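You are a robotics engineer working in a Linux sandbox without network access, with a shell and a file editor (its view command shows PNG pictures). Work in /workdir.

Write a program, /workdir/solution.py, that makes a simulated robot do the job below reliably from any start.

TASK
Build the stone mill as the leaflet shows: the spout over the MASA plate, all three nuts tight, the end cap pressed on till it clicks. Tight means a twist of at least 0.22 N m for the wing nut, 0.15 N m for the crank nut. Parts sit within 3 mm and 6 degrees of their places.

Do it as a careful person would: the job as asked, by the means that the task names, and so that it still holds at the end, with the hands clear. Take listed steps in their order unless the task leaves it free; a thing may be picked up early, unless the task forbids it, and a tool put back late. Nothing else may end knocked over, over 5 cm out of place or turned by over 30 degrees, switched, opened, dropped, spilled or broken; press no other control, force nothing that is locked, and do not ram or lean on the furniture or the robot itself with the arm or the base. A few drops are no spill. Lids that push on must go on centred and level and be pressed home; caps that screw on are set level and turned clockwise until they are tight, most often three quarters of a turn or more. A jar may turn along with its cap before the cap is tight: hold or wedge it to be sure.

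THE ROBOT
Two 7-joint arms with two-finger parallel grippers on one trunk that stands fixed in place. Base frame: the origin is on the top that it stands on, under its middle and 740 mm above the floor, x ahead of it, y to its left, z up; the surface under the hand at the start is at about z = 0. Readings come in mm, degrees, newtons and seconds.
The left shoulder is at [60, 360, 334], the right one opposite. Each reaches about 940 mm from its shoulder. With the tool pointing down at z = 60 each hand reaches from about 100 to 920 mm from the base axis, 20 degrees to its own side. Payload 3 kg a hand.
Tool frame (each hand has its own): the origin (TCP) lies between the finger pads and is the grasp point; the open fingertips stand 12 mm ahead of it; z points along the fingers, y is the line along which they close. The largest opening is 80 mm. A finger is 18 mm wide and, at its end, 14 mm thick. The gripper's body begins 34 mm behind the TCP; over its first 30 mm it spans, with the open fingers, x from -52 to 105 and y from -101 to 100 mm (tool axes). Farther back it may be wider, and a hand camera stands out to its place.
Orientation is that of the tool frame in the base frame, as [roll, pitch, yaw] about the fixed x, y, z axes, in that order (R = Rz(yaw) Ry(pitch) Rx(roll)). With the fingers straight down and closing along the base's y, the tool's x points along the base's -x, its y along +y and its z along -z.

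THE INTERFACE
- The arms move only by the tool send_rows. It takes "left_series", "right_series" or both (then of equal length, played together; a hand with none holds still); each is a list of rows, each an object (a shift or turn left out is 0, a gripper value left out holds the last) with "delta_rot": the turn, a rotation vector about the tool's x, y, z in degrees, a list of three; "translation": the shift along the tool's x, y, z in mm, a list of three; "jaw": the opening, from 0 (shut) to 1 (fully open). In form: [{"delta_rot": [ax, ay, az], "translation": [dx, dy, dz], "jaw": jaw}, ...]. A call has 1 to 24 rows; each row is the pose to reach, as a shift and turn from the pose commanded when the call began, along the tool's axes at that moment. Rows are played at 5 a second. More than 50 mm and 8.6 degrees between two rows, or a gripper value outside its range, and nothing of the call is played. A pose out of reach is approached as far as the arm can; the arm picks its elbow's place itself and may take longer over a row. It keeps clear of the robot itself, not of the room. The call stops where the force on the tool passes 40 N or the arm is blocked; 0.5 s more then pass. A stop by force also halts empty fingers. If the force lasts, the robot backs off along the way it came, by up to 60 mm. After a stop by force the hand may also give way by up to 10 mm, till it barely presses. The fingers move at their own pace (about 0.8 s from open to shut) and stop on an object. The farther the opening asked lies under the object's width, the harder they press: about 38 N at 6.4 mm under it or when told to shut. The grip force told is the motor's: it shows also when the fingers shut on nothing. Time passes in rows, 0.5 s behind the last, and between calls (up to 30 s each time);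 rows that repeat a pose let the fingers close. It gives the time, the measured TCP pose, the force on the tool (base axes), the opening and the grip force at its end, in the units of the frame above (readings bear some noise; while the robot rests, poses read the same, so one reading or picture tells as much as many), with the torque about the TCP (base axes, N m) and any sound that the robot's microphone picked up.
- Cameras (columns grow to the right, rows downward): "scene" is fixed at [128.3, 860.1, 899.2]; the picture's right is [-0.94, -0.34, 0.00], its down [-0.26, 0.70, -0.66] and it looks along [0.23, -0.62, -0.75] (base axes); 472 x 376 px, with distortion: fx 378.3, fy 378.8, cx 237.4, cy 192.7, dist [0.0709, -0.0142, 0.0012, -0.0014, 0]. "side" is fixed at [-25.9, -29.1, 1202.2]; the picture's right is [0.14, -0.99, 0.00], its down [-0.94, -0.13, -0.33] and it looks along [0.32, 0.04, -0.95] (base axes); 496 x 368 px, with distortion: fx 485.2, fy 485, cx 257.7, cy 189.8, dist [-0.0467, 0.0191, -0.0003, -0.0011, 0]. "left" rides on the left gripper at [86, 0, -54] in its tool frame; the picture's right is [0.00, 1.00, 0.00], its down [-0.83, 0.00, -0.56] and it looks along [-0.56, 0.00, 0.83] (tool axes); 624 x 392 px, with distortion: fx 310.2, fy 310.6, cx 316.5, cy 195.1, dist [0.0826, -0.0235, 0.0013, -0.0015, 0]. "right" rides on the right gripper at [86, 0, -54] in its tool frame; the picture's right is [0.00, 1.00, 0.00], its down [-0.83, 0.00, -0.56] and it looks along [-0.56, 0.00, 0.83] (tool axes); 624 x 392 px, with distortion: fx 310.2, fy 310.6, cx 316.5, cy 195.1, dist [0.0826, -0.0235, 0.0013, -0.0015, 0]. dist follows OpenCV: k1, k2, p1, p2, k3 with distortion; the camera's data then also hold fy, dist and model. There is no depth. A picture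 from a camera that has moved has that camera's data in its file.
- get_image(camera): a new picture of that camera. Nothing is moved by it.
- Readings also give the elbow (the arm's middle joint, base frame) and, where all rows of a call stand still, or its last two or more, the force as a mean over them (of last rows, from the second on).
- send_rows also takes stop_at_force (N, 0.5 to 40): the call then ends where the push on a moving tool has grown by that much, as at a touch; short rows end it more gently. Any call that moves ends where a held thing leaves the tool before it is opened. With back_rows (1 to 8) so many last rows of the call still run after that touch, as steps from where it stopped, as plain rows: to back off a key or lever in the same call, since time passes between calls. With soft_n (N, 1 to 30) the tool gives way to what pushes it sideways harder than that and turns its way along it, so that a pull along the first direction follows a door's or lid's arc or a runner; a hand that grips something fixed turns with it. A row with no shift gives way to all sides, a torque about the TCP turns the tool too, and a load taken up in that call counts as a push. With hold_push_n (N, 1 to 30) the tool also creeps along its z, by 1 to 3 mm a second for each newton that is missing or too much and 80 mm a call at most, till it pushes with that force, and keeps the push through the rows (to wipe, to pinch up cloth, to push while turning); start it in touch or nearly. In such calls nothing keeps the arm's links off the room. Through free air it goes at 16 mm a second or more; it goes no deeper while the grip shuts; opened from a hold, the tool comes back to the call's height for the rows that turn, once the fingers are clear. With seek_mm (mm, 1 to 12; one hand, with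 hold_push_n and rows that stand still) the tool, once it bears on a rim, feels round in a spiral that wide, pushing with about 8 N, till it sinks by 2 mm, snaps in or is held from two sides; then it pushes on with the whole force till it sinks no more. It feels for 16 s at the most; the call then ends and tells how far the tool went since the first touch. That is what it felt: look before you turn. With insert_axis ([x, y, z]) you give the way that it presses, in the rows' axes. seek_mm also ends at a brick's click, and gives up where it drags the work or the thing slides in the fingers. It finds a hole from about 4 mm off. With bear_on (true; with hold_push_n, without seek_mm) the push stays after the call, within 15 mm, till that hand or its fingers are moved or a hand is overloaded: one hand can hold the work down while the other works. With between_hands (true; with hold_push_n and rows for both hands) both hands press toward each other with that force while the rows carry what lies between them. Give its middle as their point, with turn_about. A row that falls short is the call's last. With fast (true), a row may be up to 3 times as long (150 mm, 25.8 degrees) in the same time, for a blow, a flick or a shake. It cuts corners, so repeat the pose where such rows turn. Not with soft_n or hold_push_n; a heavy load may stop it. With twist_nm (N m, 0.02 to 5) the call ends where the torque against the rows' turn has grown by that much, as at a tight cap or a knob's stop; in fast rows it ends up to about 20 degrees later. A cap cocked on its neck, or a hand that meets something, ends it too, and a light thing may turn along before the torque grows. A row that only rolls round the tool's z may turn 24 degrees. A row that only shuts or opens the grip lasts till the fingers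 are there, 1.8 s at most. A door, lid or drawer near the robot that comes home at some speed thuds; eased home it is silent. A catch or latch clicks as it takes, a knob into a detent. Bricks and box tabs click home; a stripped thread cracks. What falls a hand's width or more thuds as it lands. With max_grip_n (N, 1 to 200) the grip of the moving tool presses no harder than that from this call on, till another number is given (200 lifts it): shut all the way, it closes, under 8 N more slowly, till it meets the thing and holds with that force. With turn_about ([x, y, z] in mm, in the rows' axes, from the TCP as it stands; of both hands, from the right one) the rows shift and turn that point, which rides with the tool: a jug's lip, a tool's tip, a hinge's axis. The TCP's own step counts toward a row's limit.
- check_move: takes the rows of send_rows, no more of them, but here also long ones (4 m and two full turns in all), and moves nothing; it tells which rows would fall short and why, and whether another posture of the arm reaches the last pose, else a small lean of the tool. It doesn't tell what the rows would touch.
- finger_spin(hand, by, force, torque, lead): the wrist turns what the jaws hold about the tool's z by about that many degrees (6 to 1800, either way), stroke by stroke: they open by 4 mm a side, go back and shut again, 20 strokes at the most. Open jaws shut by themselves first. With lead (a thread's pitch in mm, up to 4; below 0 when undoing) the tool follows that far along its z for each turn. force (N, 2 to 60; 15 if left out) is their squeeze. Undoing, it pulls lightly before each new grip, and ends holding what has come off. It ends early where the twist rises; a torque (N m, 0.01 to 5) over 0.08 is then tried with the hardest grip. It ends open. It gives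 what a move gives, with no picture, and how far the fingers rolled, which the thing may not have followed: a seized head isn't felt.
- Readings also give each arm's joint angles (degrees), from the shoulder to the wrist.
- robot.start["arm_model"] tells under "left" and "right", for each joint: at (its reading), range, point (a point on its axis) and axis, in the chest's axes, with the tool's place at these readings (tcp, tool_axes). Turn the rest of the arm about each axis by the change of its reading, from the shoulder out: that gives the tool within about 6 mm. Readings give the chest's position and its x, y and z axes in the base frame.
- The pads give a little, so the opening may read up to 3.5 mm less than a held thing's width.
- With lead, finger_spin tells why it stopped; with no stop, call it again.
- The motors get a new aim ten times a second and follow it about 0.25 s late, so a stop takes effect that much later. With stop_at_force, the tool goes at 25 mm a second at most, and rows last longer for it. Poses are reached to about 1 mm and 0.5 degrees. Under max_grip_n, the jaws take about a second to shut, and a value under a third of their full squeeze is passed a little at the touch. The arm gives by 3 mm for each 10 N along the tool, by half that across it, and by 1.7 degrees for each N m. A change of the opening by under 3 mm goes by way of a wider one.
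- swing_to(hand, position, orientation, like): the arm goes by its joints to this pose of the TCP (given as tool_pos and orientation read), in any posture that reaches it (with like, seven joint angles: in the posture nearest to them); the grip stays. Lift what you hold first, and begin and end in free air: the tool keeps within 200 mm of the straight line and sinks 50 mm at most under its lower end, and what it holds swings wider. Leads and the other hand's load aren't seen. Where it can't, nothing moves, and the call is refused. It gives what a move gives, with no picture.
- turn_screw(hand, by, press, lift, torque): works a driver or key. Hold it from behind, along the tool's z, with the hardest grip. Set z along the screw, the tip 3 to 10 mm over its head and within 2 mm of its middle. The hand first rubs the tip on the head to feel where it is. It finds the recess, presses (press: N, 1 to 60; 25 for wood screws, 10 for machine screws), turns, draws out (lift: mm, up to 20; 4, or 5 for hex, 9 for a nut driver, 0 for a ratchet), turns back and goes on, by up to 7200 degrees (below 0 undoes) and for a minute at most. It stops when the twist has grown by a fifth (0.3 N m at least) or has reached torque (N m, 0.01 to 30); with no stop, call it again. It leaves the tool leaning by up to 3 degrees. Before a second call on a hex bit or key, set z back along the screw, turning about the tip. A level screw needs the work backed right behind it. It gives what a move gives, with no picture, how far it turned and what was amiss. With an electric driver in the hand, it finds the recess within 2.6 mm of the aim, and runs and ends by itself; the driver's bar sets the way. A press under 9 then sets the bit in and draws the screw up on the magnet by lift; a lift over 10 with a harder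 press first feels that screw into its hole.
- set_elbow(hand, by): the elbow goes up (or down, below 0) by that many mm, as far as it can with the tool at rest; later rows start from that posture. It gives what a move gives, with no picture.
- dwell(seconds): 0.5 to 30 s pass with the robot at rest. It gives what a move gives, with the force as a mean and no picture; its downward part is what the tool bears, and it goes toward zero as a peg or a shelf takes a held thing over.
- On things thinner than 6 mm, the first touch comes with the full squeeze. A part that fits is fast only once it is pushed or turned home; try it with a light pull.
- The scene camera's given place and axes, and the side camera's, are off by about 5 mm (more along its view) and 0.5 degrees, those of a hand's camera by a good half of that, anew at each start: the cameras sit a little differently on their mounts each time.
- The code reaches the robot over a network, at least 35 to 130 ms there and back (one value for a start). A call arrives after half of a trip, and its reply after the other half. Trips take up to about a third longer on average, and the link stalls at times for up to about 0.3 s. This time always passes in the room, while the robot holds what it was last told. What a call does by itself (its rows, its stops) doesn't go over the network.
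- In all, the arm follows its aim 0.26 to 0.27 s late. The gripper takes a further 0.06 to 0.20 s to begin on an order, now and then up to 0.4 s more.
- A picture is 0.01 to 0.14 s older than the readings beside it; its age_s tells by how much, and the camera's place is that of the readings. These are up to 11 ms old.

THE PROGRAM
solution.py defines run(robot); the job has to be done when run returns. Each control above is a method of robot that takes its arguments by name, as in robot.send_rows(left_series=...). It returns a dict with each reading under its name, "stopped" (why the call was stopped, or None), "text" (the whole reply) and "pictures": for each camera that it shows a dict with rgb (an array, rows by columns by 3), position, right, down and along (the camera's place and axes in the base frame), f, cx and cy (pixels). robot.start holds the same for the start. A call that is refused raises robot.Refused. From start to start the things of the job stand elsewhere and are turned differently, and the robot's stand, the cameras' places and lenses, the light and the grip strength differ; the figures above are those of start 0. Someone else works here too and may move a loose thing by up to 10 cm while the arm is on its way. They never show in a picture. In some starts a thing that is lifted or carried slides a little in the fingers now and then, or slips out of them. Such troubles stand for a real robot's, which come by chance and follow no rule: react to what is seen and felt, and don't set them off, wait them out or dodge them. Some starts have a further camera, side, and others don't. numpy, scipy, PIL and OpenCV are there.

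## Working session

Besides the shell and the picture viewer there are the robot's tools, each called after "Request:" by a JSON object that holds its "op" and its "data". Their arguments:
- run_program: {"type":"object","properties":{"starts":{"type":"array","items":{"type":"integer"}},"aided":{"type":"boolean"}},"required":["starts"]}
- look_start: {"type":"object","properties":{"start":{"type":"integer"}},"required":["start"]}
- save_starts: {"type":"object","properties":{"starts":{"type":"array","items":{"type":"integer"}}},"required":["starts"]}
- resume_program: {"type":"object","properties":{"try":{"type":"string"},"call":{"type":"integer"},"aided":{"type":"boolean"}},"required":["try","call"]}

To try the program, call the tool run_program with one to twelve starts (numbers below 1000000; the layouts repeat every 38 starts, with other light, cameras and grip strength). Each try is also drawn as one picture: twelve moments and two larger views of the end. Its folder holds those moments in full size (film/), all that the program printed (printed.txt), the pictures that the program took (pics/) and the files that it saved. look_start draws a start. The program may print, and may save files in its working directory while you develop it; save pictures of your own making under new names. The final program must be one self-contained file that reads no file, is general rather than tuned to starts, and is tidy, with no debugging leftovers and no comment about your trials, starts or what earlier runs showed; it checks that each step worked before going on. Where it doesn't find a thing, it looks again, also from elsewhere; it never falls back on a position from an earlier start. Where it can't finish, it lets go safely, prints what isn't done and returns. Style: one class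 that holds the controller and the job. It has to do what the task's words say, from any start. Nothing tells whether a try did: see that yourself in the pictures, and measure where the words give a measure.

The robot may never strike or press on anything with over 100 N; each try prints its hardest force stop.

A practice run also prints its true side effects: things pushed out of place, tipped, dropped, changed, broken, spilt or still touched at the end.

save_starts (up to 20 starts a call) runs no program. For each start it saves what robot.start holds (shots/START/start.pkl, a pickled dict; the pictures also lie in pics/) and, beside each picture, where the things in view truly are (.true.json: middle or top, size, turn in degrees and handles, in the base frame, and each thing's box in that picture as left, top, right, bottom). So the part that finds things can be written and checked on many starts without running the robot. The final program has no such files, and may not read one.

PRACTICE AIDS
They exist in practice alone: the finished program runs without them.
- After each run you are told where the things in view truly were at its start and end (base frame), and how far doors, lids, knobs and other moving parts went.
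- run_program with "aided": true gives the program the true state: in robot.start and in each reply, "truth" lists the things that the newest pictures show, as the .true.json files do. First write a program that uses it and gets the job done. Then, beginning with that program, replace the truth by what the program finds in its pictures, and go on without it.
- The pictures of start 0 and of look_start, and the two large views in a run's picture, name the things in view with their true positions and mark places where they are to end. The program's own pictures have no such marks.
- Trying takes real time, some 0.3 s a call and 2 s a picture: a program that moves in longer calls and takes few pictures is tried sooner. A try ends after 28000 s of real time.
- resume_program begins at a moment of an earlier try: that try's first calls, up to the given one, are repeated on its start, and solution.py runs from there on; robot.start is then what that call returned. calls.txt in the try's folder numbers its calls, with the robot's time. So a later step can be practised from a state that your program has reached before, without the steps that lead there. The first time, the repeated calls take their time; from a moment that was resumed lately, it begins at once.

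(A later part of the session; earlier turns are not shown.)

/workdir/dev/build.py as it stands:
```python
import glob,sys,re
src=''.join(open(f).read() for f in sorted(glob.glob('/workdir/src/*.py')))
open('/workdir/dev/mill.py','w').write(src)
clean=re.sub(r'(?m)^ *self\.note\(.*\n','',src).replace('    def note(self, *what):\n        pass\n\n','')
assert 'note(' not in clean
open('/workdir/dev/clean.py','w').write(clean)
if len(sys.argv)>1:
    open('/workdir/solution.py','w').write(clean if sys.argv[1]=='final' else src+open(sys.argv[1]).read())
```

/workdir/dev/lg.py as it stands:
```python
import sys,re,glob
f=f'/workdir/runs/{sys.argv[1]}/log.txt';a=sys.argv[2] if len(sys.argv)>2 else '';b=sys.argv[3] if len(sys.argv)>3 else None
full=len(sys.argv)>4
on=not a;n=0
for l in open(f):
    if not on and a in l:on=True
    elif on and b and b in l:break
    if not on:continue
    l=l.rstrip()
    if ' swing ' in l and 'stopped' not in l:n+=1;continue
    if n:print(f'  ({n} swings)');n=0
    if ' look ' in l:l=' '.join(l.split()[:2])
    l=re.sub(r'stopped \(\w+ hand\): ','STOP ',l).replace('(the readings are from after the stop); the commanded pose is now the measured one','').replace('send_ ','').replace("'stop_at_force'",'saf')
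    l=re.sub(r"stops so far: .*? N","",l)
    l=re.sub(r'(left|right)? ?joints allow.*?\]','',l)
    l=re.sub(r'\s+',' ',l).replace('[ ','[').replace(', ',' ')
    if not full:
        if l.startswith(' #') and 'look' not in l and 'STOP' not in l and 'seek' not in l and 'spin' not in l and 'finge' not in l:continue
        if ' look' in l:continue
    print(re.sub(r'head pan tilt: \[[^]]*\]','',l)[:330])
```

```bash
cd /workdir; python3 dev/lg.py 037_start97 "PART second wing" "PART crank" | cut -c1-200 | head -40; echo; python3 dev/lg.py 037_start78 "PART first wing" "PART second" | cut -c1-200 | head -30; grep -l "crank nut would not go down" runs/03[1-47]*/log.txt; grep -l "went past" runs/03[1-47]*/log.txt
```

```text
PART second wing nut
 plan second wing nut left False 7.5 [0.0 0.0 20.35 -15.69 -15.69 -89.0]
  (6 swings)
 confirm [0.21 -0.15 0.0 0.0 0.0 0.73] 0.1
CHECKPOINT trouble2 446
 TROUBLE the second wing nut is not where it was
  (3 swings)
  (1 swings)
  (3 swings)
 attitude [(np.float64(0.26) 0) (np.float64(0.07) 97) (np.float64(0.11) 51) (np.float64(0.09) 180)]
INSPECT second wing nut True 0.3 (array([396.7 141.4]) np.float64(-6.5))
 plan second wing nut right False 9.43 [0.0 0.0 20.35 -15.69 -15.69 -89.0]
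  (9 swings)
 confirm [-1.33 -1.05 -0.0 0.0 -0.0 -0.18] 0.14
 confirm [0.05 -0.61 -0.74 0.0 -0.0 -0.12] 0.24
 grasp [0.14 0.2 0.58 -0.16 -0.21 -0.47] 0.55 35.1
  (1 swings)
 slid [0.02 -0.08 0.06 0.04 0.08 -0.03] 0.53 0.55
  (6 swings)
  (3 swings)
  (6 swings)
 attitude [(np.float64(0.27) 0) (np.float64(0.06) 97) (np.float64(0.07) 51) (np.float64(0.06) 180)]
INSPECT second wing nut True 0.52 (array([411.1 205.7]) np.float64(119.7))
 plan second wing nut left True 2.46 [0.0 0.0 15.5 0.0 -0.0 180.0]
  (6 swings)
 confirm [0.01 0.5 0.0 -0.0 0.0 -0.0] 0.0
CHECKPOINT trouble3 505
 TROUBLE the second wing nut is not where it was
  (3 swings)
  (1 swings)
  (3 swings)
 attitude [(np.float64(0.37) 0) (np.float64(0.07) 97) (np.float64(0.13) 51) (np.float64(0.09) 180)]
INSPECT second wing nut True 0.41 (array([477.8 261.7]) np.float64(121.4))
 plan second wing nut left True 2.55 [0.0 0.0 15.5 0.0 -0.0 180.0]
  (2 swings)
 confirm [-0.19 -0.2 0.0 -0.0 0.0 -0.59] 0.67
 confirm [0.14 0.03 0.28 0.0 -0.0 0.31] 0.37
 grasp [-0.32 -0.06 -0.06 -0.09 -0.18 -0.01] 0.54 15.0
  (3 swings)
 slid [0.06 0.04 0.13 0.0 0.05 -0.06] 0.55 0.54

PART first wing nut
 plan first wing nut left False 8.05 [0.0 0.0 17.85 0.0 20.0 0.0]
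  (7 swings)
 confirm [0.31 0.01 0.0 -0.0 -0.0 0.16] 0.67
 confirm [-0.01 -0.12 -0.05 -0.0 -0.0 -0.18] 0.64
CHECKPOINT trouble2 402
 TROUBLE the fingers missed the first wing nut
 plan first wing nut right False 10.93 [0.0 0.0 17.85 0.0 20.0 0.0]
  (9 swings)
 confirm [-1.11 1.75 -0.0 -0.0 -0.0 -1.44] 0.75
 confirm [0.04 0.04 -0.31 -0.0 -0.0 0.01] 0.63
 grasp [0.08 0.18 0.31 -0.28 0.11 0.24] 0.67 14.5
  (2 swings)
CHECKPOINT trouble3 422
 TROUBLE the first wing nut slipped out of the fingers
  (5 swings)
  (1 swings)
  (6 swings)
 attitude [(np.float64(0.35) 0) (np.float64(0.07) 97) (np.float64(0.11) 51) (np.float64(0.14) 180)]
INSPECT first wing nut True 0.41 (array([336.2 244.7]) np.float64(47.0))
 plan first wing nut right True 4.68 [0.0 0.0 15.5 0.0 -0.0 180.0]
  (8 swings)
 confirm [2.3 0.16 -0.0 0.0 0.0 0.11] 0.66
 confirm [-0.32 -0.01 -0.73 0.0 -0.0 0.03] 0.43
 grasp [-0.4 0.08 0.03 -0.27 -0.0 0.06] 0.64 15.2
  (10 swings)
 slid [0.05 -0.01 0.05 0.0 0.05 -0.02] 0.66 0.64
 drift [0.14 -0.32 0.06 -0.0 -0.02 -0.02] 0.72
 mate [-0.04 -0.01 4.0 0.0 -0.0 8.85]
 slid [0.02 0.0 0.02 0.01 0.04 -0.02] 0.64 0.64
runs/032_start41/log.txt
runs/034_start60/log.txt
runs/032_start41/log.txt
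```

```bash
cd /workdir; ls; ls dev | head -100; wc -l src/*.py; cat dev/mk.sh; cat dev/h13.py
```

```text
dev
pics
runs
shots
solution.py
src
start0
v
__pycache__
_h.py
ba.py
build.py
cal.pkl
cam.py
clean.py
dv.py
ex.py
h1.py
h10.py
h11.py
h12.py
h13.py
h14.py
h15.py
h16.py
h2.py
h3.py
h4.py
h5.py
h6.py
h7.py
h8.py
h9.py
hook_base.py
lay.py
lg.py
likeerr.py
lint.py
map.py
meas.py
mill.py
mill_old.py
mk.sh
mont.py
ov.py
p0.txt
p1.txt
pf.py
pk.py
rings.py
src_bak_027
src_bak_029
src_bak_032
src_bak_033
src_bak_034
src_bak_037
stats.py
sub.py
t1.py
t10.py
t11.py
t12.py
t13.py
t14.py
t15.py
t15.sh
t16.py
t17.py
t18.py
t19.py
t2.py
t20.py
t21.py
t22.py
t23.py
t24.py
t25.py
t26.py
t27.py
t28.py
t29.py
t3.py
t30.py
t31.py
t31b.py
t32.py
t33.py
t34.py
t35.py
t36.py
t37.py
t38.py
t39.py
t4.py
t40.py
t41.py
t5.py
t50.py
t51.py
t52.py
t53.py
t54.py
t55.py
t56.py
t57.py
t58.py
t59.py
t6.py
   146 src/a_geom.py
    61 src/b_parts.py
   160 src/c_arm.py
   285 src/d_vision.py
   198 src/e_find.py
   151 src/f_kinds.py
   358 src/m_motion.py
   290 src/n_see.py
   223 src/o_plan.py
    42 src/p_steps.py
   558 src/q_work.py
  2472 total
#!/bin/bash
cd /workdir; cat dev/hook_base.py $1 > dev/_h.py; python3 dev/build.py dev/_h.py; python3 -c "import solution"; date
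def run(robot):
    b=Dev(Spy(robot))
    sv=b.survey
    def survey():
        sv();b.save('survey');log('BASE',b.base[:2,3],yaw_of(b.base),b.wall,[untwist(m) for m in b.mount.values()])
    b.survey=survey
    try:b.run()
    except Exception:log('CRASH',traceback.format_exc());print(traceback.format_exc()[-600:])
    print('t',b.state['t'],'cpu',round(time.process_time()))
```

```bash
cd /workdir; cat src/a_geom.py src/b_parts.py src/c_arm.py
```

```text
"""Builds the stone mill of the leaflet with two arms and their hand cameras.

Lengths are in mm, angles in degrees, poses are 4x4 matrices in the base frame.
A part's own frame has z along its hole and its origin in its underside.
"""
from contextlib import contextmanager, suppress
from itertools import product
from types import SimpleNamespace as Record

import cv2
import numpy as np
from scipy import ndimage
from scipy.sparse.csgraph import dijkstra
from scipy.spatial.transform import Rotation

inv, norm = np.linalg.inv, np.linalg.norm


# ---------------------------------------------------------------- poses

def shift(x=0.0, y=0.0, z=0.0):
    pose = np.eye(4)
    pose[:3, 3] = x, y, z
    return pose


def turn(x=0.0, y=0.0, z=0.0):
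    """The pose turned by a rotation vector."""
    pose = np.eye(4)
    pose[:3, :3] = Rotation.from_rotvec([x, y, z], degrees=True).as_matrix()
    return pose


def twist(six):
    return shift(*six[:3]) @ turn(*six[3:6])


def untwist(pose):
    return np.r_[pose[:3, 3], Rotation.from_matrix(pose[:3, :3]).as_rotvec(degrees=True)]


def apply(pose, points):
    return np.asarray(points, float) @ pose[:3, :3].T + pose[:3, 3]


def unit(vectors):
    return vectors / np.maximum(norm(vectors, axis=-1, keepdims=True), 1e-9)


def yaw_of(pose):
    return np.degrees(np.arctan2(pose[1, 0], pose[0, 0]))


def tilt_of(pose):
    return np.degrees(np.arccos(np.clip(pose[2, 2], -1, 1)))


def wrap(angle, period=360.0):
    return (angle + period / 2) % period - period / 2


def raised(pose, height):
    return shift(z=height) @ pose


def between(start, end, share):
    return start @ twist(share * untwist(inv(start) @ end))


DOWN = turn(y=180)
MOUNT = shift(86, 0, -54) @ turn(z=90) @ turn(x=-34.23)


# ---------------------------------------------------------------- solids

def loft(sections, y=0.0, hole=False):
    """A solid through sections (z, x of the middle, half length, half width, radius)."""
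    return Record(sections=np.array(sections, float), y=y, hole=hole)


def lathe(profile, x=0.0, y=0.0, hole=False):
    """A round solid through (z, radius) pairs."""
    return loft([(z, x, 0, 0, r) for z, r in profile], y, hole)


def square(profile, hole=False):
    """A square solid through (z, half side) pairs."""
    return loft([(z, 0, h, h, 0) for z, h in profile], 0.0, hole)


def block(xs, ys, zs, hole=False):
    section = (np.mean(xs), np.ptp(xs) / 2, np.ptp(ys) / 2, 0)
    return loft([(z, *section) for z in zs], np.mean(ys), hole)


def solid(*lofts):
    """A shape made by adding and cutting away the lofts in turn."""
    corners = []
    for piece in lofts:
        z, x, hx, hy, r = piece.sections.T
        if not piece.hole:
            corners += [(min(x - hx - r), piece.y - max(hy + r), z[0]),
                        (max(x + hx + r), piece.y + max(hy + r), z[-1])]
    low, high = np.min(corners, 0), np.max(corners, 0)
    return Record(lofts=lofts, low=low, high=high, middle=(low + high) / 2, edges=None)


def loft_distance(piece, points):
    zs, xs, hxs, hys, rs = piece.sections.T
    z = points[..., 2]
    a = np.abs(points[..., 0] - np.interp(z, zs, xs)) - np.interp(z, zs, hxs)
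    b = np.abs(points[..., 1] - piece.y) - np.interp(z, zs, hys)
    side = (np.hypot(np.maximum(a, 0), np.maximum(b, 0)) + np.minimum(np.maximum(a, b), 0)
            - np.interp(z, zs, rs))
    slopes = (np.abs(np.diff(hxs + rs)) + np.abs(np.diff(xs))) / np.diff(zs)
    if slopes.any():
        segment = np.clip(np.searchsorted(zs, z) - 1, 0, len(slopes) - 1)
        side = side / np.hypot(1, np.minimum(slopes, 1.5))[segment]
    ends = np.maximum(zs[0] - z, z - zs[-1])
    return np.hypot(np.maximum(side, 0), np.maximum(ends, 0)) + np.minimum(np.maximum(side, ends), 0)


def distance(shape, points):
    """Signed distance of points, given in the shape's frame, from its surface."""
    result = np.inf
    for piece in shape.lofts:
        gap = loft_distance(piece, points)
        result = np.maximum(result, -gap) if piece.hole else np.minimum(result, gap)
    return result


def body_distance(bodies, points, reach):
    """Distance of points from the nearest (shape, pose); exact only up to reach."""
    result = np.full(points.shape[:-1], 1e3)
    for shape, pose in bodies:
        local = (points - pose[:3, 3]) @ pose[:3, :3]
        near = np.maximum(shape.low - local, local - shape.high).max(-1) < reach
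        if near.any():
            result[near] = np.minimum(result[near], distance(shape, local[near]))
    return result


def row_of_balls(start, end, radius, spacing=None):
    start, end = np.array(start, float), np.array(end, float)
    count = int(np.ceil(norm(end - start) / (spacing or radius))) + 1
    return np.c_[np.linspace(start, end, count), np.full(count, radius)]


# ---------------------------------------------------------------- the parts

def bore(profile, make=lathe, through=True):
    """A hole that opens upward and, if through, downward too."""
    (low, first), (high, last) = profile[0], profile[-1]
    return make([(low - 20, first)] * through + list(profile) + [(high + 20, last)], hole=True)


def post(y):
    return [lathe([(18, 15.7), (21.5, 15.7), (29, 9), (133, 8.7), (136.4, 10.8), (140, 10.8)], y=y),
            lathe([(140, 3.9), (164, 3.9), (165, 3.1)], y=y)]


def wing(side):
    return loft([(3.2, side * 7.5, 1.5, 2, 0), (11.3, side * 11.5, 5.5, 2, 0), (14.8, side * 13, 5, 2, 0),
                 (20.7, side * 15.3, 2.5, 2, 0)])


POST_Y = 112
BASE = solid(block((-85, 85), (-135, 135), (0, 18)), square([(18, 16), (31, 16)]), square([(31, 14.8), (34, 14.8)]),
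             *post(POST_Y), *post(-POST_Y), bore([(4, 6.35), (31, 6.35)], through=False), bore([(31, 7.4), (34, 7.4)], through=False),
             *[lathe([(18, 5.5), (19, 5.3)], x, y) for x, y in product((-68, 68), (-118, 118))])
TROUGH = solid(lathe([(0, 79.6), (24, 79.6)]), block((-108, -70), (-21, 21), (0, 24)),
               bore([(3.5, 76.6), (24, 76.6)], through=False), block((-130, -60), (-18, 18), (3.5, 24, 44), hole=True),
               bore([(0, 16.5), (3.5, 16.5)], square))
BED = solid(lathe([(0, 55.1), (30.2, 55.1)]), bore([(0, 16.7), (30.2, 16.7)], square))
SPINDLE = solid(lathe([(0, 4.5), (2.5, 6), (49, 6)]), square([(49, 6), (122, 6), (124, 5)]), lathe([(124, 6), (162, 6)]),
                square([(162, 4.2), (178, 4.2)]), lathe([(178, 3), (190, 3)]))
RUNNER = solid(lathe([(0, 55), (22.7, 55), (25.9, 49.1), (26.7, 26)]), lathe([(26, 25.9), (42.4, 25.9), (43.6, 24)]),
               bore([(0, 21), (43.6, 21)]), block((-21.5, 21.5), (-4.9, 4.9), (2, 13.9)), square([(2, 10.3), (14, 10.3)]),
               bore([(2, 7.1), (14, 7.1)], square))
WORM = solid(lathe([(0, 11.05), (50, 11.05)]), bore([(0, 6.65), (50, 6.65)], square))
HOPPER = solid(lathe([(0, 29.5), (18.5, 29.5), (50, 58.9), (54, 58.9)]), bore([(0, 26.3), (18.5, 26.3), (50, 54.4), (54, 54.4)]))
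BRIDGE = solid(block((-125.5, 125.5), (-13, 13), (0, 12)), lathe([(0, 21), (12, 21)]), bore([(0, 9.1), (12, 9.1)]),
               *[lathe([(z, 4.1) for z in (-20, 0, 12, 32)], x, hole=True) for x in (-POST_Y, POST_Y)])
BUSH = solid(lathe([(0, 7.8), (2.5, 7.8)]), lathe([(2.5, 9), (13, 9)]), lathe([(13, 14), (22, 14)]), bore([(0, 6.2), (22, 6.2)]))
WING_NUT = solid(lathe([(0, 8.9), (12, 7.55)]), wing(1), wing(-1), bore([(0, 4.1), (12, 4.1)]))
CRANK_ARM = 75.5
CRANK = solid(lathe([(0, 12), (18, 12)]), block((-CRANK_ARM, 0), (-8, 8), (0, 9.3)),
              lathe([(0, 12), (9.3, 12)], -CRANK_ARM), lathe([(9.3, 3.75), (72.3, 3.75), (73.3, 2.8)], -CRANK_ARM),
              bore([(0, 4.5), (18, 4.5)], square))
CRANK_NUT = solid(lathe([(0, 8.5), (5.5, 8.5)]), lathe([(5.5, 13), (16, 13)]), bore([(0, 3), (16, 3)]))
GRIP_PROFILE, GRIP_FOOT = np.array([(0, 10.5), (8, 12.6), (28, 13.8), (47, 12.3), (55.3, 10.5)]), 9.5
GRIP = solid(lathe(GRIP_PROFILE), bore([(0, 5), (55.3, 5)]))
CRANK_WITH_GRIP = solid(lathe(GRIP_PROFILE + (GRIP_FOOT, 0), -CRANK_ARM), *CRANK.lofts)
CAP = solid(lathe([(0, 8.4), (1.2, 9.4), (13.6, 9.4), (15.8, 5.7)]))
LEAFLET = solid(block((-96, 96), (-210, 210), (0, 3)), loft([(0, -94, 2, 210, 0), (265, 56, 2, 210, 0)]),
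                loft([(0, 0, 90, 140, 0), (200, 25, 5, 140, 0)]))
SPINDLE_FOOT, CRANK_FOOT = 4.0, 163.7
NUT_HOME = {"wing nut": 151.7, "crank nut": 182.3}
NUT_LEAD = {"wing nut": 1.25, "crank nut": 1.0}
NUT_TWIST = {"wing nut": 0.4, "crank nut": 0.32}
ON_PIN = ("grip", "end cap")
DROOP = 4.0
UNSEEN = solid(block((150, 900), (-1200, 1400), (0, 280)))
NEIGHBOURS = ((-250, 610, 110), (60, 690, 280), (-250, 860, 250))
ORDER = ("trough", "bed stone", "spindle", "runner stone", "feed worm", "hopper", "bridge", "bush", "first wing nut",
         "second wing nut", "crank", "crank nut", "grip", "end cap")
KEEP_FREE = solid(block((-150, 110), (-135, 135), (0, 50)))


# ---------------------------------------------------------------- the arms

def hand_balls():
    """Balls (x, y, z, radius) in the tool frame that fill the gripper without its fingers."""
    rows = [row_of_balls((x, -92, -39), (x, 92, -39), 5, 7) for x in (-14, 0, 14)]
    rows += [row_of_balls((0, -81, -56), (0, 81, -56), 21, 14),
             row_of_balls((0, -77, -78), (0, 77, -78), 25, 20),
             row_of_balls((0, -75, -104), (0, 75, -104), 28, 30),
             row_of_balls((0, 0, -95), (0, 0, -95), 33),
             row_of_balls((0, -76, -130), (0, 76, -130), 24, 40),
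             row_of_balls((0, 0, -135), (0, 0, -245), 49, 22),
             row_of_balls((30, 0, -94), (76, 0, -75), 5, 6),
             row_of_balls((87, 0, -66), (87, 0, -66), 16)]
    rows += [row_of_balls((x, -10, z), (x, 10, z), 4, 7)
             for x, z in ((72, -66), (83, -60), (93, -53), (101, -67), (-47, -46), (-47, -58),
                          (-47, -68), (-47, -77), (-36, -46))]
    return np.vstack(rows)


def finger_balls():
    """Balls in the tool frame that fill both fingers when they are shut."""
    tip = [(x, y, z, 3) for x, y, z in product((-6, 0, 6), (3, 11), (TIP - 3, 3, -3))]
    shank = [(x, y, z, 5.5) for x in (-4.5, 4.5) for y, z in ((13, -10), (17, -17), (20, -24), (20, -31))]
    return np.vstack([tip + shank, np.array(tip + shank) * (1, -1, 1, 1)])


TIP = 12.0
READY = (-15.0, 0.0, 115.0, 0.0, 80.0)
HAND_BALLS, FINGER_BALLS = hand_balls(), finger_balls()


def placed_fingers(poses, openings):
    spread = np.sign(FINGER_BALLS[:, 1:2]) * poses[:, None, :3, 1] * np.reshape(openings, (-1, 1, 1)) / 2
    return placed_balls(poses, FINGER_BALLS) + spread


def make_arm(model, chest):
    """The arm's chain and balls round its links, from the robot's own description."""
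    points = apply(chest, model["point"])
    axes = unit(np.array(model["axis"]) @ chest[:3, :3].T)
    tool = np.eye(4)
    tool[:3, :3] = Rotation.from_matrix(np.array(model["tool_axes"]).T).as_matrix()
    tool[:3, 3] = model["tcp"]
    shoulder, upper, elbow, wrist = points[0], points[2], points[3], points[4]
    fore = axes[4] * np.sign(axes[4] @ (wrist - elbow))
    strap = -np.sign(shoulder[1]) * axes[5]
    links = [(1, row_of_balls(shoulder - 65 * axes[1], shoulder + 65 * axes[1], 66)),
             (1, row_of_balls(between_points(shoulder, upper, 0.3), upper, 64)),
             (3, row_of_balls(elbow - 55 * axes[3], elbow + 55 * axes[3], 62)),
             (3, row_of_balls(wrist - 350 * fore, wrist - 200 * fore, 60, 50)),
             (4, row_of_balls(wrist - 160 * fore + 55 * strap, wrist - 50 * fore + 88 * strap, 44, 37)),
             (4, row_of_balls(wrist, wrist + 80 * strap, 56, 40))]
    limits = np.array(model["range"], float).T
    limits[1, 3] -= 2
    easy = np.array([limits[0] + (3, 3, 3, 30, 3, 3, 3), limits[1] - 3])
    return Record(at=np.array(model["at"]), limits=limits, easy=easy, points=points, axes=axes,
                  cross=np.cross(np.eye(3), axes[:, None]), tool=chest @ tool, shoulder=shoulder,
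                  side=np.sign(shoulder[1]), balls=np.vstack([b for _, b in links]),
                  ball_link=np.concatenate([[k] * len(b) for k, b in links]))


def between_points(start, end, share):
    return start + share * (end - start)


def link_motions(arm, joints):
    """How far each link has moved from its described place: (n, 7, 4, 4) for joints (n, 7)."""
    angle = np.radians(joints - arm.at)[..., None, None]
    rotation = np.eye(3) + np.sin(angle) * arm.cross + (1 - np.cos(angle)) * (arm.cross @ arm.cross)
    motions = np.tile(np.eye(4), (len(joints), 7, 1, 1))
    motions[..., :3, :3] = rotation
    motions[..., :3, 3] = arm.points - (rotation @ arm.points[..., None])[..., 0]
    for k in range(1, 7):
        motions[:, k] = motions[:, k - 1] @ motions[:, k]
    return motions


def tool_poses(arm, joints):
    return link_motions(arm, np.atleast_2d(joints))[:, 6] @ arm.tool


def placed_balls(poses, balls):
    """Middles (n, m, 3) of balls that ride with each of the poses."""
    return balls[:, :3] @ poses[:, :3, :3].transpose(0, 2, 1) + poses[:, None, :3, 3]


def link_balls(arm, joints):
    motions = link_motions(arm, joints)[:, arm.ball_link]
    return (motions[..., :3, :3] @ arm.balls[:, :3, None])[..., 0] + motions[..., :3, 3]


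def joint_room(arm, joints):
    return np.minimum(joints - arm.limits[0], arm.limits[1] - joints)


def solve_joints(arm, goals, seeds, rounds=25, comfort=0.0):
    """Joints near the seeds that reach the goal poses, and whether they do."""
    joints = np.array(seeds, float)
    for step in range(rounds + 1):
        motions = link_motions(arm, joints)
        tool = motions[:, 6] @ arm.tool
        twists = Rotation.from_matrix(goals[:, :3, :3] @ tool[:, :3, :3].transpose(0, 2, 1)).as_rotvec()
        error = np.c_[(goals[:, :3, 3] - tool[:, :3, 3]) / 300, twists]
        if step == rounds:
            return joints, norm(error, axis=1) < 0.003
        axes = (motions[..., :3, :3] @ arm.axes[..., None])[..., 0]
        points = (motions[..., :3, :3] @ arm.points[..., None])[..., 0] + motions[..., :3, 3]
        rates = np.concatenate([np.cross(axes, tool[:, None, :3, 3] - points) / 300, axes], 2)
        jacobian = rates.transpose(0, 2, 1)
        push = np.radians(np.maximum(25 + arm.limits[0] - joints, 0) - np.maximum(25 + joints - arm.limits[1], 0))
        push *= comfort * (step < rounds - 4)
        error -= (jacobian @ push[..., None])[..., 0]
        damping = (1e-4 + 0.03 * (error ** 2).sum(1))[:, None, None] * np.eye(6)
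        change = (rates @ np.linalg.solve(jacobian @ rates + damping, error[..., None]))[..., 0] + push
        change *= np.minimum(1, 0.5 / np.maximum(np.abs(change).max(1, keepdims=True), 1e-9))
        joints = np.clip(joints + np.degrees(change), arm.limits[0] + 2, arm.limits[1] - 2)


def posture_seeds(arm, goals):
    """First guesses (n, k, 7) of the joints for each goal, with the elbow and the wrist in several places."""
    wrist = goals[:, :3, 3] - 207 * goals[:, :3, 2] - arm.shoulder
    bearing = -arm.side * np.degrees(np.arctan2(wrist[:, 1], wrist[:, 0]))
    lean = np.interp(norm(wrist[:, :2], axis=1), (200, 450, 750), (-10, 10, 60))
    bend = np.interp(norm(wrist, axis=1), (250, 500, 720), (165, 120, 50))
    seeds = []
    for swivel, roll, flex in ((0, 0, 60), (0, 70, 60), (0, -70, 60), (55, 0, 60), (-55, 0, 60), (55, 90, 60), (-55, -90, 60),
                               (-90, 70, 60), (90, -70, 60), (0, 140, 0), (0, -140, 0)):
        seed = np.c_[bearing - 0.7 * swivel, lean + 0.25 * abs(swivel) + (60 - flex) / 3, 0 * lean + swivel, bend,
                     np.tile((roll, flex, -45), (len(goals), 1))]
        rest = inv(tool_poses(arm, seed)) @ goals
        spin = np.degrees(np.arctan2(rest[:, 1, 0] - rest[:, 0, 1], rest[:, 0, 0] + rest[:, 1, 1]))
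        seed[:, 6] += spin * np.sign(arm.axes[6] @ arm.tool[:3, 2])
        seeds.append(np.clip(seed, arm.limits[0] + 10, arm.limits[1] - 10))
    return np.stack(seeds, 1)


def posture_cost(arm, joints):
    """Low for a posture with a raised elbow and room at every joint."""
    cramped = (np.maximum(22 - joint_room(arm, joints), 0) ** 2).sum(-1) / 100
    return (cramped + (joints[..., 2] / 90) ** 2 + (joints[..., 4] / 110) ** 2
            + (np.maximum(45 - joints[..., 3], 0) / 12) ** 2 + (np.minimum(joints[..., 1], 0) / 60) ** 2)


HAND_HULL = np.vstack([row_of_balls((0, -70, -70), (0, 70, -70), 42, 35), row_of_balls((0, -35, -8), (0, 35, -8), 25, 35),
                       row_of_balls((0, 0, -135), (0, 0, -245), 50, 55), row_of_balls((0, -70, -125), (0, 70, -125), 32, 140),
                       row_of_balls((87, 0, -66), (87, 0, -66), 22)])
POLE = solid(lathe([(0, 52), (85, 52)]), block((-115, 58), (-28, 28), (85, 118)),
             loft([(110, 0, 0, 0, 22), (850, -165, 0, 0, 22)]), block((-200, -70), (-70, 70), (830, 940)))
PEDESTAL = solid(lathe([(0, 76), (60, 70), (140, 58), (280, 58)]),
                 loft([(0, -70, 55, 65, 30), (90, -45, 35, 35, 30), (140, -10, 20, 20, 30)]))
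PEDESTAL_GUARD = solid(lathe([(0, 106), (420, 106)]))
KEEP_OFF = 136.0


def ball_gaps(middles, radii, other_middles, other_radii):
    """The least gap between two sets of balls, for each of n placings."""
    apart = norm(middles[:, :, None] - other_middles[:, None], axis=-1)
    return (apart - radii[:, None] - other_radii).min((1, 2))
```

```bash
cd /workdir; cat src/m_motion.py
```

```text
# ---------------------------------------------------------------- the controller and the job

Trouble = RuntimeError


class MillBuilder:
    HANDS = ("left", "right")

    def __init__(self, robot):
        self.robot = robot
        self.state = dict(robot.start)
        chest = shift(*self.state["chest position"])
        chest[:3, :3] = Rotation.from_matrix(np.array(self.state["chest axes"]).T).as_matrix()
        self.arms = {hand: make_arm(self.state["arm_model"][hand], chest) for hand in self.HANDS}
        self.stand = [(POLE, np.eye(4))] + [(PEDESTAL, shift(*arm.shoulder[:2])) for arm in self.arms.values()]
        self.guards = [(PEDESTAL_GUARD, pose) for _, pose in self.stand[1:]]
        self.mount = {hand: np.eye(4) for hand in self.HANDS}
        self.bias = {hand: np.eye(4) for hand in self.HANDS}
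        self.aim = {hand: self.reading(hand) for hand in self.HANDS}
        self.load = {hand: None for hand in self.HANDS}
        self.sounds, self.shaken = [], False
        self.troubles = (Trouble, ValueError, robot.Refused)
        self.random = np.random.default_rng(0)
        self.parts = {name: self.new_part(name) for name in ORDER}
        self.fixtures, self.unseen, self.clutter, self.wall, self.base = {}, [], None, 670.0, None

    # ------------------------------------------------------------ readings and single moves

    def call(self, control, **arguments):
        reply = getattr(self.robot, control)(**arguments)
        self.state.update(reply)
        self.sounds += [line for line in reply["text"].splitlines() if line.startswith("heard")]
        return reply

    def tool(self, hand):
        """The tool's pose, as the hand's camera last bore it out."""
        return self.bias[hand] @ self.reading(hand)

    def reading(self, hand):
        pose = shift(*self.state[hand + "_tool_pos"])
        pose[:3, :3] = Rotation.from_euler("xyz", self.state[hand + "_orientation"], degrees=True).as_matrix()
        return pose

    def joints(self, hand):
        return np.array(self.state[hand + "_joint angles"], float)

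    def opening(self, hand):
        return float(self.state[hand + "_opening"])

    def gripping(self, hand):
        return self.opening(hand) > 1 and self.state[hand + "_grip_force"] > 3

    def other(self, hand):
        return self.HANDS[hand == "left"]

    def look(self, hand):
        view = make_view(self.robot.get_image(camera=hand)["pictures"][hand], self.opening(hand))
        view.hand, view.reading = hand, self.reading(hand)
        view.camera = view.told @ self.mount[hand]
        self.bias[hand] = view.tool @ inv(view.reading)
        return view

    def play(self, hand, steps, opening=None, **options):
        """Plays poses given from the commanded pose; returns why the robot stopped, if it did."""
        rows = [dict(translation=six[:3].tolist(), delta_rot=six[3:].tolist()) for six in map(untwist, steps)]
        if opening is not None:
            for row, jaw in zip(rows, np.broadcast_to(opening, len(rows))):
                row["jaw"] = float(np.clip(jaw / 80, 0, 1))
        stopped = self.call("send_rows", **{hand + "_series": rows}, **options)["stopped"]
        self.expect(hand, None if stopped else self.aim[hand] @ steps[-1])
        return stopped

    def expect(self, hand, aim):
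        """Keeps track of the commanded pose, which the arm reaches only to a millimetre or so."""
        held = aim is not None and norm(untwist(inv(aim) @ self.reading(hand))) < 5
        self.aim[hand] = aim if held else self.reading(hand)

    def follow(self, hand, poses, opening=None, **options):
        """Moves through tool poses, one to a row; returns why the robot stopped, if it did."""
        for first in range(0, len(poses), 24):
            some = np.array(poses[first:first + 24])
            stopped = self.play(hand, inv(self.commanded(hand)) @ some, opening, **options)
            self.check_load(hand)
            if stopped:
                return stopped
            if norm(untwist(inv(self.tool(hand)) @ some[-1])) > 9 + 0.3 * norm(self.state[hand + "_force"]):
                raise Trouble(f"the {hand} arm fell short of its aim")
        return None

    def commanded(self, hand):
        return self.bias[hand] @ self.aim[hand]

    def glide(self, hand, *legs, **options):
        """Moves straight from pose to pose; each leg is a pose and the mm to go in a row."""
        poses = [self.commanded(hand)]
        for goal, pace in legs:
            start, way = poses[-1], untwist(inv(poses[-1]) @ goal)
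            count = int(np.ceil(max(norm(way[:3]) / pace, norm(way[3:]) / 6, 1)))
            poses += [start @ twist(way * k / count) for k in range(1, count + 1)]
        return self.follow(hand, poses[1:], **options)

    def bear_down(self, hand, poses, push, **options):
        """Plays the level part of the poses while the tool sinks or bears down with a steady push."""
        start, poses = self.aim[hand], inv(self.bias[hand]) @ np.array(poses)
        poses[:, 2, 3] = start[2, 3]
        stopped = self.play(hand, inv(start) @ poses, hold_push_n=push, insert_axis=(-start[2, :3]).tolist(), **options)
        self.expect(hand, None if stopped else raised(poses[-1], self.reading(hand)[2, 3] - start[2, 3]))
        self.check_load(hand)
        return stopped

    def check_load(self, hand):
        load = self.load[hand]
        if load:
            load.part.trail = load.part.trail[-1:] + [apply(self.carried(hand), load.part.shape.middle)]
            if self.opening(hand) < max(load.opening - 6, load.opening / 3):
                load.part.pose, self.load[hand] = None, None
                raise Trouble(f"the {load.part.name} slipped out of the fingers")

    def set_jaws(self, hand, opening, **options):
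        return self.play(hand, [np.eye(4)], opening, **options)

    # ------------------------------------------------------------ room to move

    def bodies(self, without=()):
        held = [load.part.name for load in self.load.values() if load]
        parts = [(part.shape, part.pose) for name, part in self.parts.items()
                 if part.pose is not None and name not in without and name not in held]
        return parts + list(self.fixtures.values())

    @contextmanager
    def avoiding(self, shape, pose):
        """Keeps the arms out of a space in which something unseen may stand."""
        self.unseen = [(shape, pose)]
        try:
            yield
        finally:
            self.unseen = []

    def gaps(self, middles, radii, bodies, floor=0.0):
        """The least gap between balls and the room, for each of n placings; being in unseen space counts as a small gap."""
        x, y, z = np.moveaxis(middles, -1, 0)
        gap = np.minimum(body_distance(bodies, middles, radii + 40), np.minimum(self.wall - x, z - floor))
        for ahead, aside, height in NEIGHBOURS if self.base is not None else ():
            gap = np.minimum(gap, np.max([self.base[0, 3] + ahead - x, aside - np.abs(y - self.base[1, 3]), z - height], 0))
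        if self.clutter:
            cells = np.moveaxis(middles - self.clutter.corner, -1, 0) / self.clutter.cell
            gap = np.minimum(gap, ndimage.map_coordinates(self.clutter.distances, cells, order=1, cval=1e3))
        doubt = body_distance(self.unseen, middles, radii + 40) - radii
        return np.minimum(np.minimum(gap - radii, np.maximum(doubt, 7.6 + doubt / 20)).min(-1), 40)

    def hand_gaps(self, poses, openings):
        bodies = self.bodies() + self.stand
        return np.minimum(self.gaps(placed_balls(poses, HAND_BALLS), HAND_BALLS[:, 3], bodies + self.guards),
                          self.gaps(placed_fingers(poses, openings), FINGER_BALLS[:, 3], bodies))

    def robot_balls(self, hand, joints):
        arm = self.arms[hand]
        middles = np.concatenate([link_balls(arm, joints), placed_balls(tool_poses(arm, joints), HAND_HULL)], 1)
        return middles, np.r_[arm.balls[:, 3], HAND_HULL[:, 3]], np.r_[arm.ball_link, [6] * len(HAND_HULL)]

    def arm_gaps(self, hand, joints, partner=True):
        """The least gap between the arm's links and the room, its own trunk and the other arm."""
        middles, radii, links = self.robot_balls(hand, joints)
        moving, far, trunk = (links > 1) & (links < 6), links > 3, links == 1
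        gap = self.gaps(middles[:, moving], radii[moving], self.bodies() + self.stand)
        gap = np.minimum(gap, (body_distance(self.stand[:1], middles[:, trunk], radii[trunk] + 40) - radii[trunk]).min(1))
        gap = np.minimum(gap, ball_gaps(middles[:, far], radii[far], middles[:, trunk], radii[trunk]) + 4)
        apart = norm(middles[..., :2] - self.arms[self.other(hand)].shoulder[:2], axis=2) - radii
        gap = np.minimum(gap, np.where((links < 6) | (middles[..., 2] > 215), apart - KEEP_OFF, 40).min(1))
        if partner:
            others, other_radii, _ = self.robot_balls(self.other(hand), self.joints(self.other(hand))[None])
            gap = np.minimum(gap, ball_gaps(middles, radii, others, other_radii) - 10)
        return gap

    def travel_gaps(self, hand, joints):
        poses = tool_poses(self.arms[hand], joints)
        gap = np.minimum(self.arm_gaps(hand, joints), self.hand_gaps(poses, self.opening(hand)))
        load = self.load[hand]
        if load:
            balls = load.part.kind.balls
            middles = placed_balls(poses @ load.pose, balls)
            others, radii, _ = self.robot_balls(self.other(hand), self.joints(self.other(hand))[None])
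            gap = np.minimum(gap, self.gaps(middles, balls[:, 3], self.bodies() + self.stand))
            gap = np.minimum(gap, ball_gaps(middles, balls[:, 3], others, radii))
        return gap

    def postures(self, hand, chains, partner=False):
        """The best joints for each chain of poses (n, k, 4, 4) that the arm can follow, and their costs."""
        arm, count = self.arms[hand], len(chains)
        seeds = posture_seeds(arm, chains[:, 0])
        owner = np.repeat(np.arange(count), seeds.shape[1])
        joints, reached = solve_joints(arm, chains[owner, 0], seeds.reshape(-1, 7), comfort=0.5)
        owner, joints = owner[reached], joints[reached]
        first, cost = joints, np.zeros(len(owner))
        for k in range(chains.shape[1]):
            if not len(owner):
                break
            moved, reached = solve_joints(arm, chains[owner, k], joints, rounds=6 * (k > 0))
            gap = self.arm_gaps(hand, moved, partner)
            cost = np.maximum(cost, posture_cost(arm, moved) + (np.maximum(30 - gap, 0) / 20) ** 2)
            good = reached & (gap > 8) & (joint_room(arm, moved).min(1) > 3) & (np.abs(moved - joints).max(1) < 50)
            owner, joints, first, cost = owner[good], moved[good], first[good], cost[good]
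        cost = cost + np.abs(first - self.joints(hand)).sum(1) / 2000 + np.maximum(-arm.side * chains[owner, 0, 1, 3] - 80, 0) / 100
        best, costs = np.zeros((count, 7)), np.full(count, np.inf)
        for k in np.argsort(-cost):
            best[owner[k]], costs[owner[k]] = first[k], cost[k]
        return best, costs

    def passable(self, hand, ends, end_gaps, margin):
        """Whether the straight way between two postures keeps the margin, or near an end at least that end's room."""
        way = np.linspace(*ends, int(np.abs(ends[1] - ends[0]).max() / 2) + 3)[1:-1]
        needed = np.minimum((np.array(end_gaps) - 2 + 0.8 * np.abs(way[:, None] - ends).max(2)).min(1), margin)
        return all((self.travel_gaps(hand, way[k::4]) > needed[k::4]).all() for k in (2, 0, 1, 3) if k < len(way))

    def retreat(self, hand, joints, margin, height):
        """Postures that lead in small steps from a tight place to where there is room, and up to the height."""
        arm, way, step = self.arms[hand], [joints], np.zeros(7)
        least = self.travel_gaps(hand, joints[None])[0]
        lacks = [max(margin + 4 - least, 0) + max(height - tool_poses(arm, joints)[0, 2, 3], 0) / 8]
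        while lacks[-1] > 0 and len(way) < min(40, np.argmin(lacks) + 12):
            lift = solve_joints(arm, raised(tool_poses(arm, way[-1]), 14), way[-1][None], 6, 0.1)[0][0] - way[-1]
            steps = np.repeat([lift, step, 0 * step], 20, 0) + self.random.normal(size=(60, 7)) * np.tile(np.arange(20), 3)[:, None] / 7
            steps *= 5 / np.maximum(np.abs(steps).max(1, keepdims=True), 5)
            tries = np.clip(way[-1] + steps, np.minimum(arm.easy[0], joints), np.maximum(arm.easy[1], joints))
            gaps = self.travel_gaps(hand, tries)
            heights = np.minimum(tool_poses(arm, tries)[:, 2, 3], height + 300)
            needed = min(least, margin + 4) - 1
            ranks = np.r_[np.argsort(100 * (gaps < needed) - np.minimum(gaps, margin + 6) - heights / 8)[:8], 0]
            passing = np.linspace(way[-1], tries[ranks], 5)[1:].reshape(-1, 7)
            best = ranks[np.argmax(np.minimum(self.travel_gaps(hand, passing).reshape(4, -1).min(0), needed - 1))]
            step = tries[best] - way[-1]
            way.append(tries[best])
            lacks.append(max(margin + 4 - gaps[best], 0) + max(height - heights[best], 0) / 8)
        return way[:np.argmin(lacks) + 1]

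    def connect(self, hand, ends, margin, rounds):
        """The shortest waypoints between two roomy postures in a growing net of further ones, or None."""
        arm, nodes, checked, fresh, lifted = self.arms[hand], list(ends), {}, [], ends
        margin = min(margin, self.travel_gaps(hand, ends).min() - 3)

        def passable(i, j):
            if (i, j) not in checked:
                checked[i, j] = checked[j, i] = self.passable(hand, np.array([nodes[i], nodes[j]]), (40, 40), margin)
            return checked[i, j]

        for height in (70, 150, 240):
            lifted = solve_joints(arm, raised(tool_poses(arm, ends), height), lifted, comfort=0.3)[0]
            fresh += list(lifted)
        bearings = -arm.side * np.degrees(np.arctan2(*(tool_poses(arm, ends)[:, :2, 3] - arm.shoulder[:2]).T[::-1]))
        fresh += [np.r_[bearing, READY, spin] for bearing in (*bearings, 0) for spin in ends[:, 6]]
        for _ in range(rounds):
            fresh = np.clip(fresh, *arm.easy)
            nodes += list(fresh[self.travel_gaps(hand, fresh) > margin + 2])
            lengths = norm((np.array(nodes)[:, None] - nodes) * (1, 1, 1, 1, 0.6, 0.6, 0.3), axis=2) ** 1.1 + 15
            for _ in range(80):
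                for pair in (pair for pair, good in checked.items() if not good):
                    lengths[pair] = 0
                way, before = [0], dijkstra(lengths, indices=1, return_predecessors=True)[1]
                while before[way[-1]] >= 0:
                    way.append(before[way[-1]])
                if len(way) == 1:
                    break
                if all(passable(i, j) for i, j in zip(way, way[1:])):
                    return [nodes[k] for k in way]
            pairs = np.array(nodes)[self.random.integers(len(nodes), size=(2, 40))]
            fresh = between_points(*pairs, self.random.uniform(0, 0.5, (40, 1))) + self.random.normal(0, 15, (40, 7))
        return None

    def plan_path(self, hand, goal):
        """Joint waypoints from here to the goal that keep clear of everything, or None."""
        ends = np.array([self.joints(hand), goal])
        if self.passable(hand, ends, self.travel_gaps(hand, ends), 28):
            return [goal]
        for margin, height, rounds in ((28, 0, 1), (28, 280, 2), (20, 380, 3), (14, 330, 5)):
            head, tail = (self.retreat(hand, end, margin, height) for end in ends)
            middle = self.connect(hand, np.array([head[-1], tail[-1]]), margin, rounds)
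            if middle:
                break
        else:
            return None
        nodes = np.array(head[:-1] + middle + tail[-2::-1])
        gaps, way = self.travel_gaps(hand, nodes), [0]
        while way[-1] < len(nodes) - 1:
            pairs = ([way[-1], k] for k in range(len(nodes) - 1, way[-1] + 1, -1))
            way.append(next((pair[1] for pair in pairs if self.passable(hand, nodes[pair], gaps[pair], margin)), way[-1] + 1))
        return list(nodes[way[1:]])

    def swing(self, hand, goal):
        """Goes straight to these joints, in legs so plain that the robot takes that very way; tells if it got there."""
        way = np.linspace(self.joints(hand), goal, int(np.abs(goal - self.joints(hand)).max() / 3) + 2)
        poses = tool_poses(self.arms[hand], way)
        places, at = poses[:, :3, 3], 0
        while at < len(way) - 1:
            end = at + 1
            for k in range(at + 2, len(way)):
                leg = places[at:k + 1]
                if (k - at > (12 if leg[:, 2].min() < 300 else 30) or leg[:, 2].min() < min(leg[0, 2], leg[-1, 2]) - 20
                        or norm(leg - np.linspace(leg[0], leg[-1], len(leg)), axis=1).max() > 90):
                    break
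                end = k
            angles = Rotation.from_matrix(poses[end, :3, :3]).as_euler("xyz", degrees=True)
            try:
                stopped = self.call("swing_to", hand=hand, position=places[end].tolist(), orientation=angles.tolist(),
                                    like=way[end].tolist())["stopped"]
                self.expect(hand, None if stopped else poses[end])
            except self.robot.Refused:
                end = min(end, at + 8)
                fine = tool_poses(self.arms[hand], np.linspace(way[at], way[end], 3 * (end - at) + 1))
                stopped = self.play(hand, inv(fine[0]) @ fine[1:])
            self.check_load(hand)
            if stopped:
                raise Trouble(f"the {hand} arm was stopped on its way: {stopped}")
            if norm(np.subtract(*link_balls(self.arms[hand], np.array([self.joints(hand), way[end]]))), axis=1).max() > 30:
                return False
            at = end
        return True

    def travel(self, hand, goal):
        """Takes the arm to these joints, first sending the other arm away unless it holds something."""
        if not (self.load[self.other(hand)] or self.gripping(self.other(hand))):
            self.park(self.other(hand))
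        pose = tool_poses(self.arms[hand], goal)[0]
        for _ in range(5):
            path = self.plan_path(hand, goal)
            if path is None:
                break
            if all(self.swing(hand, joints) for joints in path) or norm(untwist(inv(self.reading(hand)) @ pose)) < 3:
                return
        raise Trouble(f"there is no free way for the {hand} arm")

    def parked(self, hand):
        return np.abs(self.joints(hand)[:6] - np.r_[-65, READY]).max() < 12

    def park(self, hand):
        """Folds the arm away to its own side."""
        goal = np.r_[-65, READY, np.clip(self.joints(hand)[6], -120, 30)]
        if not self.parked(hand):
            all(self.swing(hand, joints) for joints in self.plan_path(hand, goal) or ())

    def reach(self, hands, choices, costs):
        """Takes the best suited of the hands to the best of several tool poses; returns that hand, if any gets there."""
        choices, ways = np.array(choices), []
        for hand in hands:
            room = self.hand_gaps(choices, self.opening(hand))
            fits = np.flatnonzero(room > 10)
            if len(fits):
                joints, effort = self.postures(hand, choices[fits, None])
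                effort += costs[fits] + (40 - room[fits]) / 20 + np.abs(joints - self.joints(hand)).max(1) / 100
                effort += 0.7 * self.parked(hand) + np.maximum(-self.arms[hand].side * choices[fits, 1, 3], 0) / 150
                ways.append((effort.min(), hand, joints[effort.argmin()]))
        for effort, hand, joints in sorted(ways, key=lambda way: way[0]):
            if np.isfinite(effort):
                with suppress(Trouble):
                    self.travel(hand, joints)
                    return hand
        return None
```

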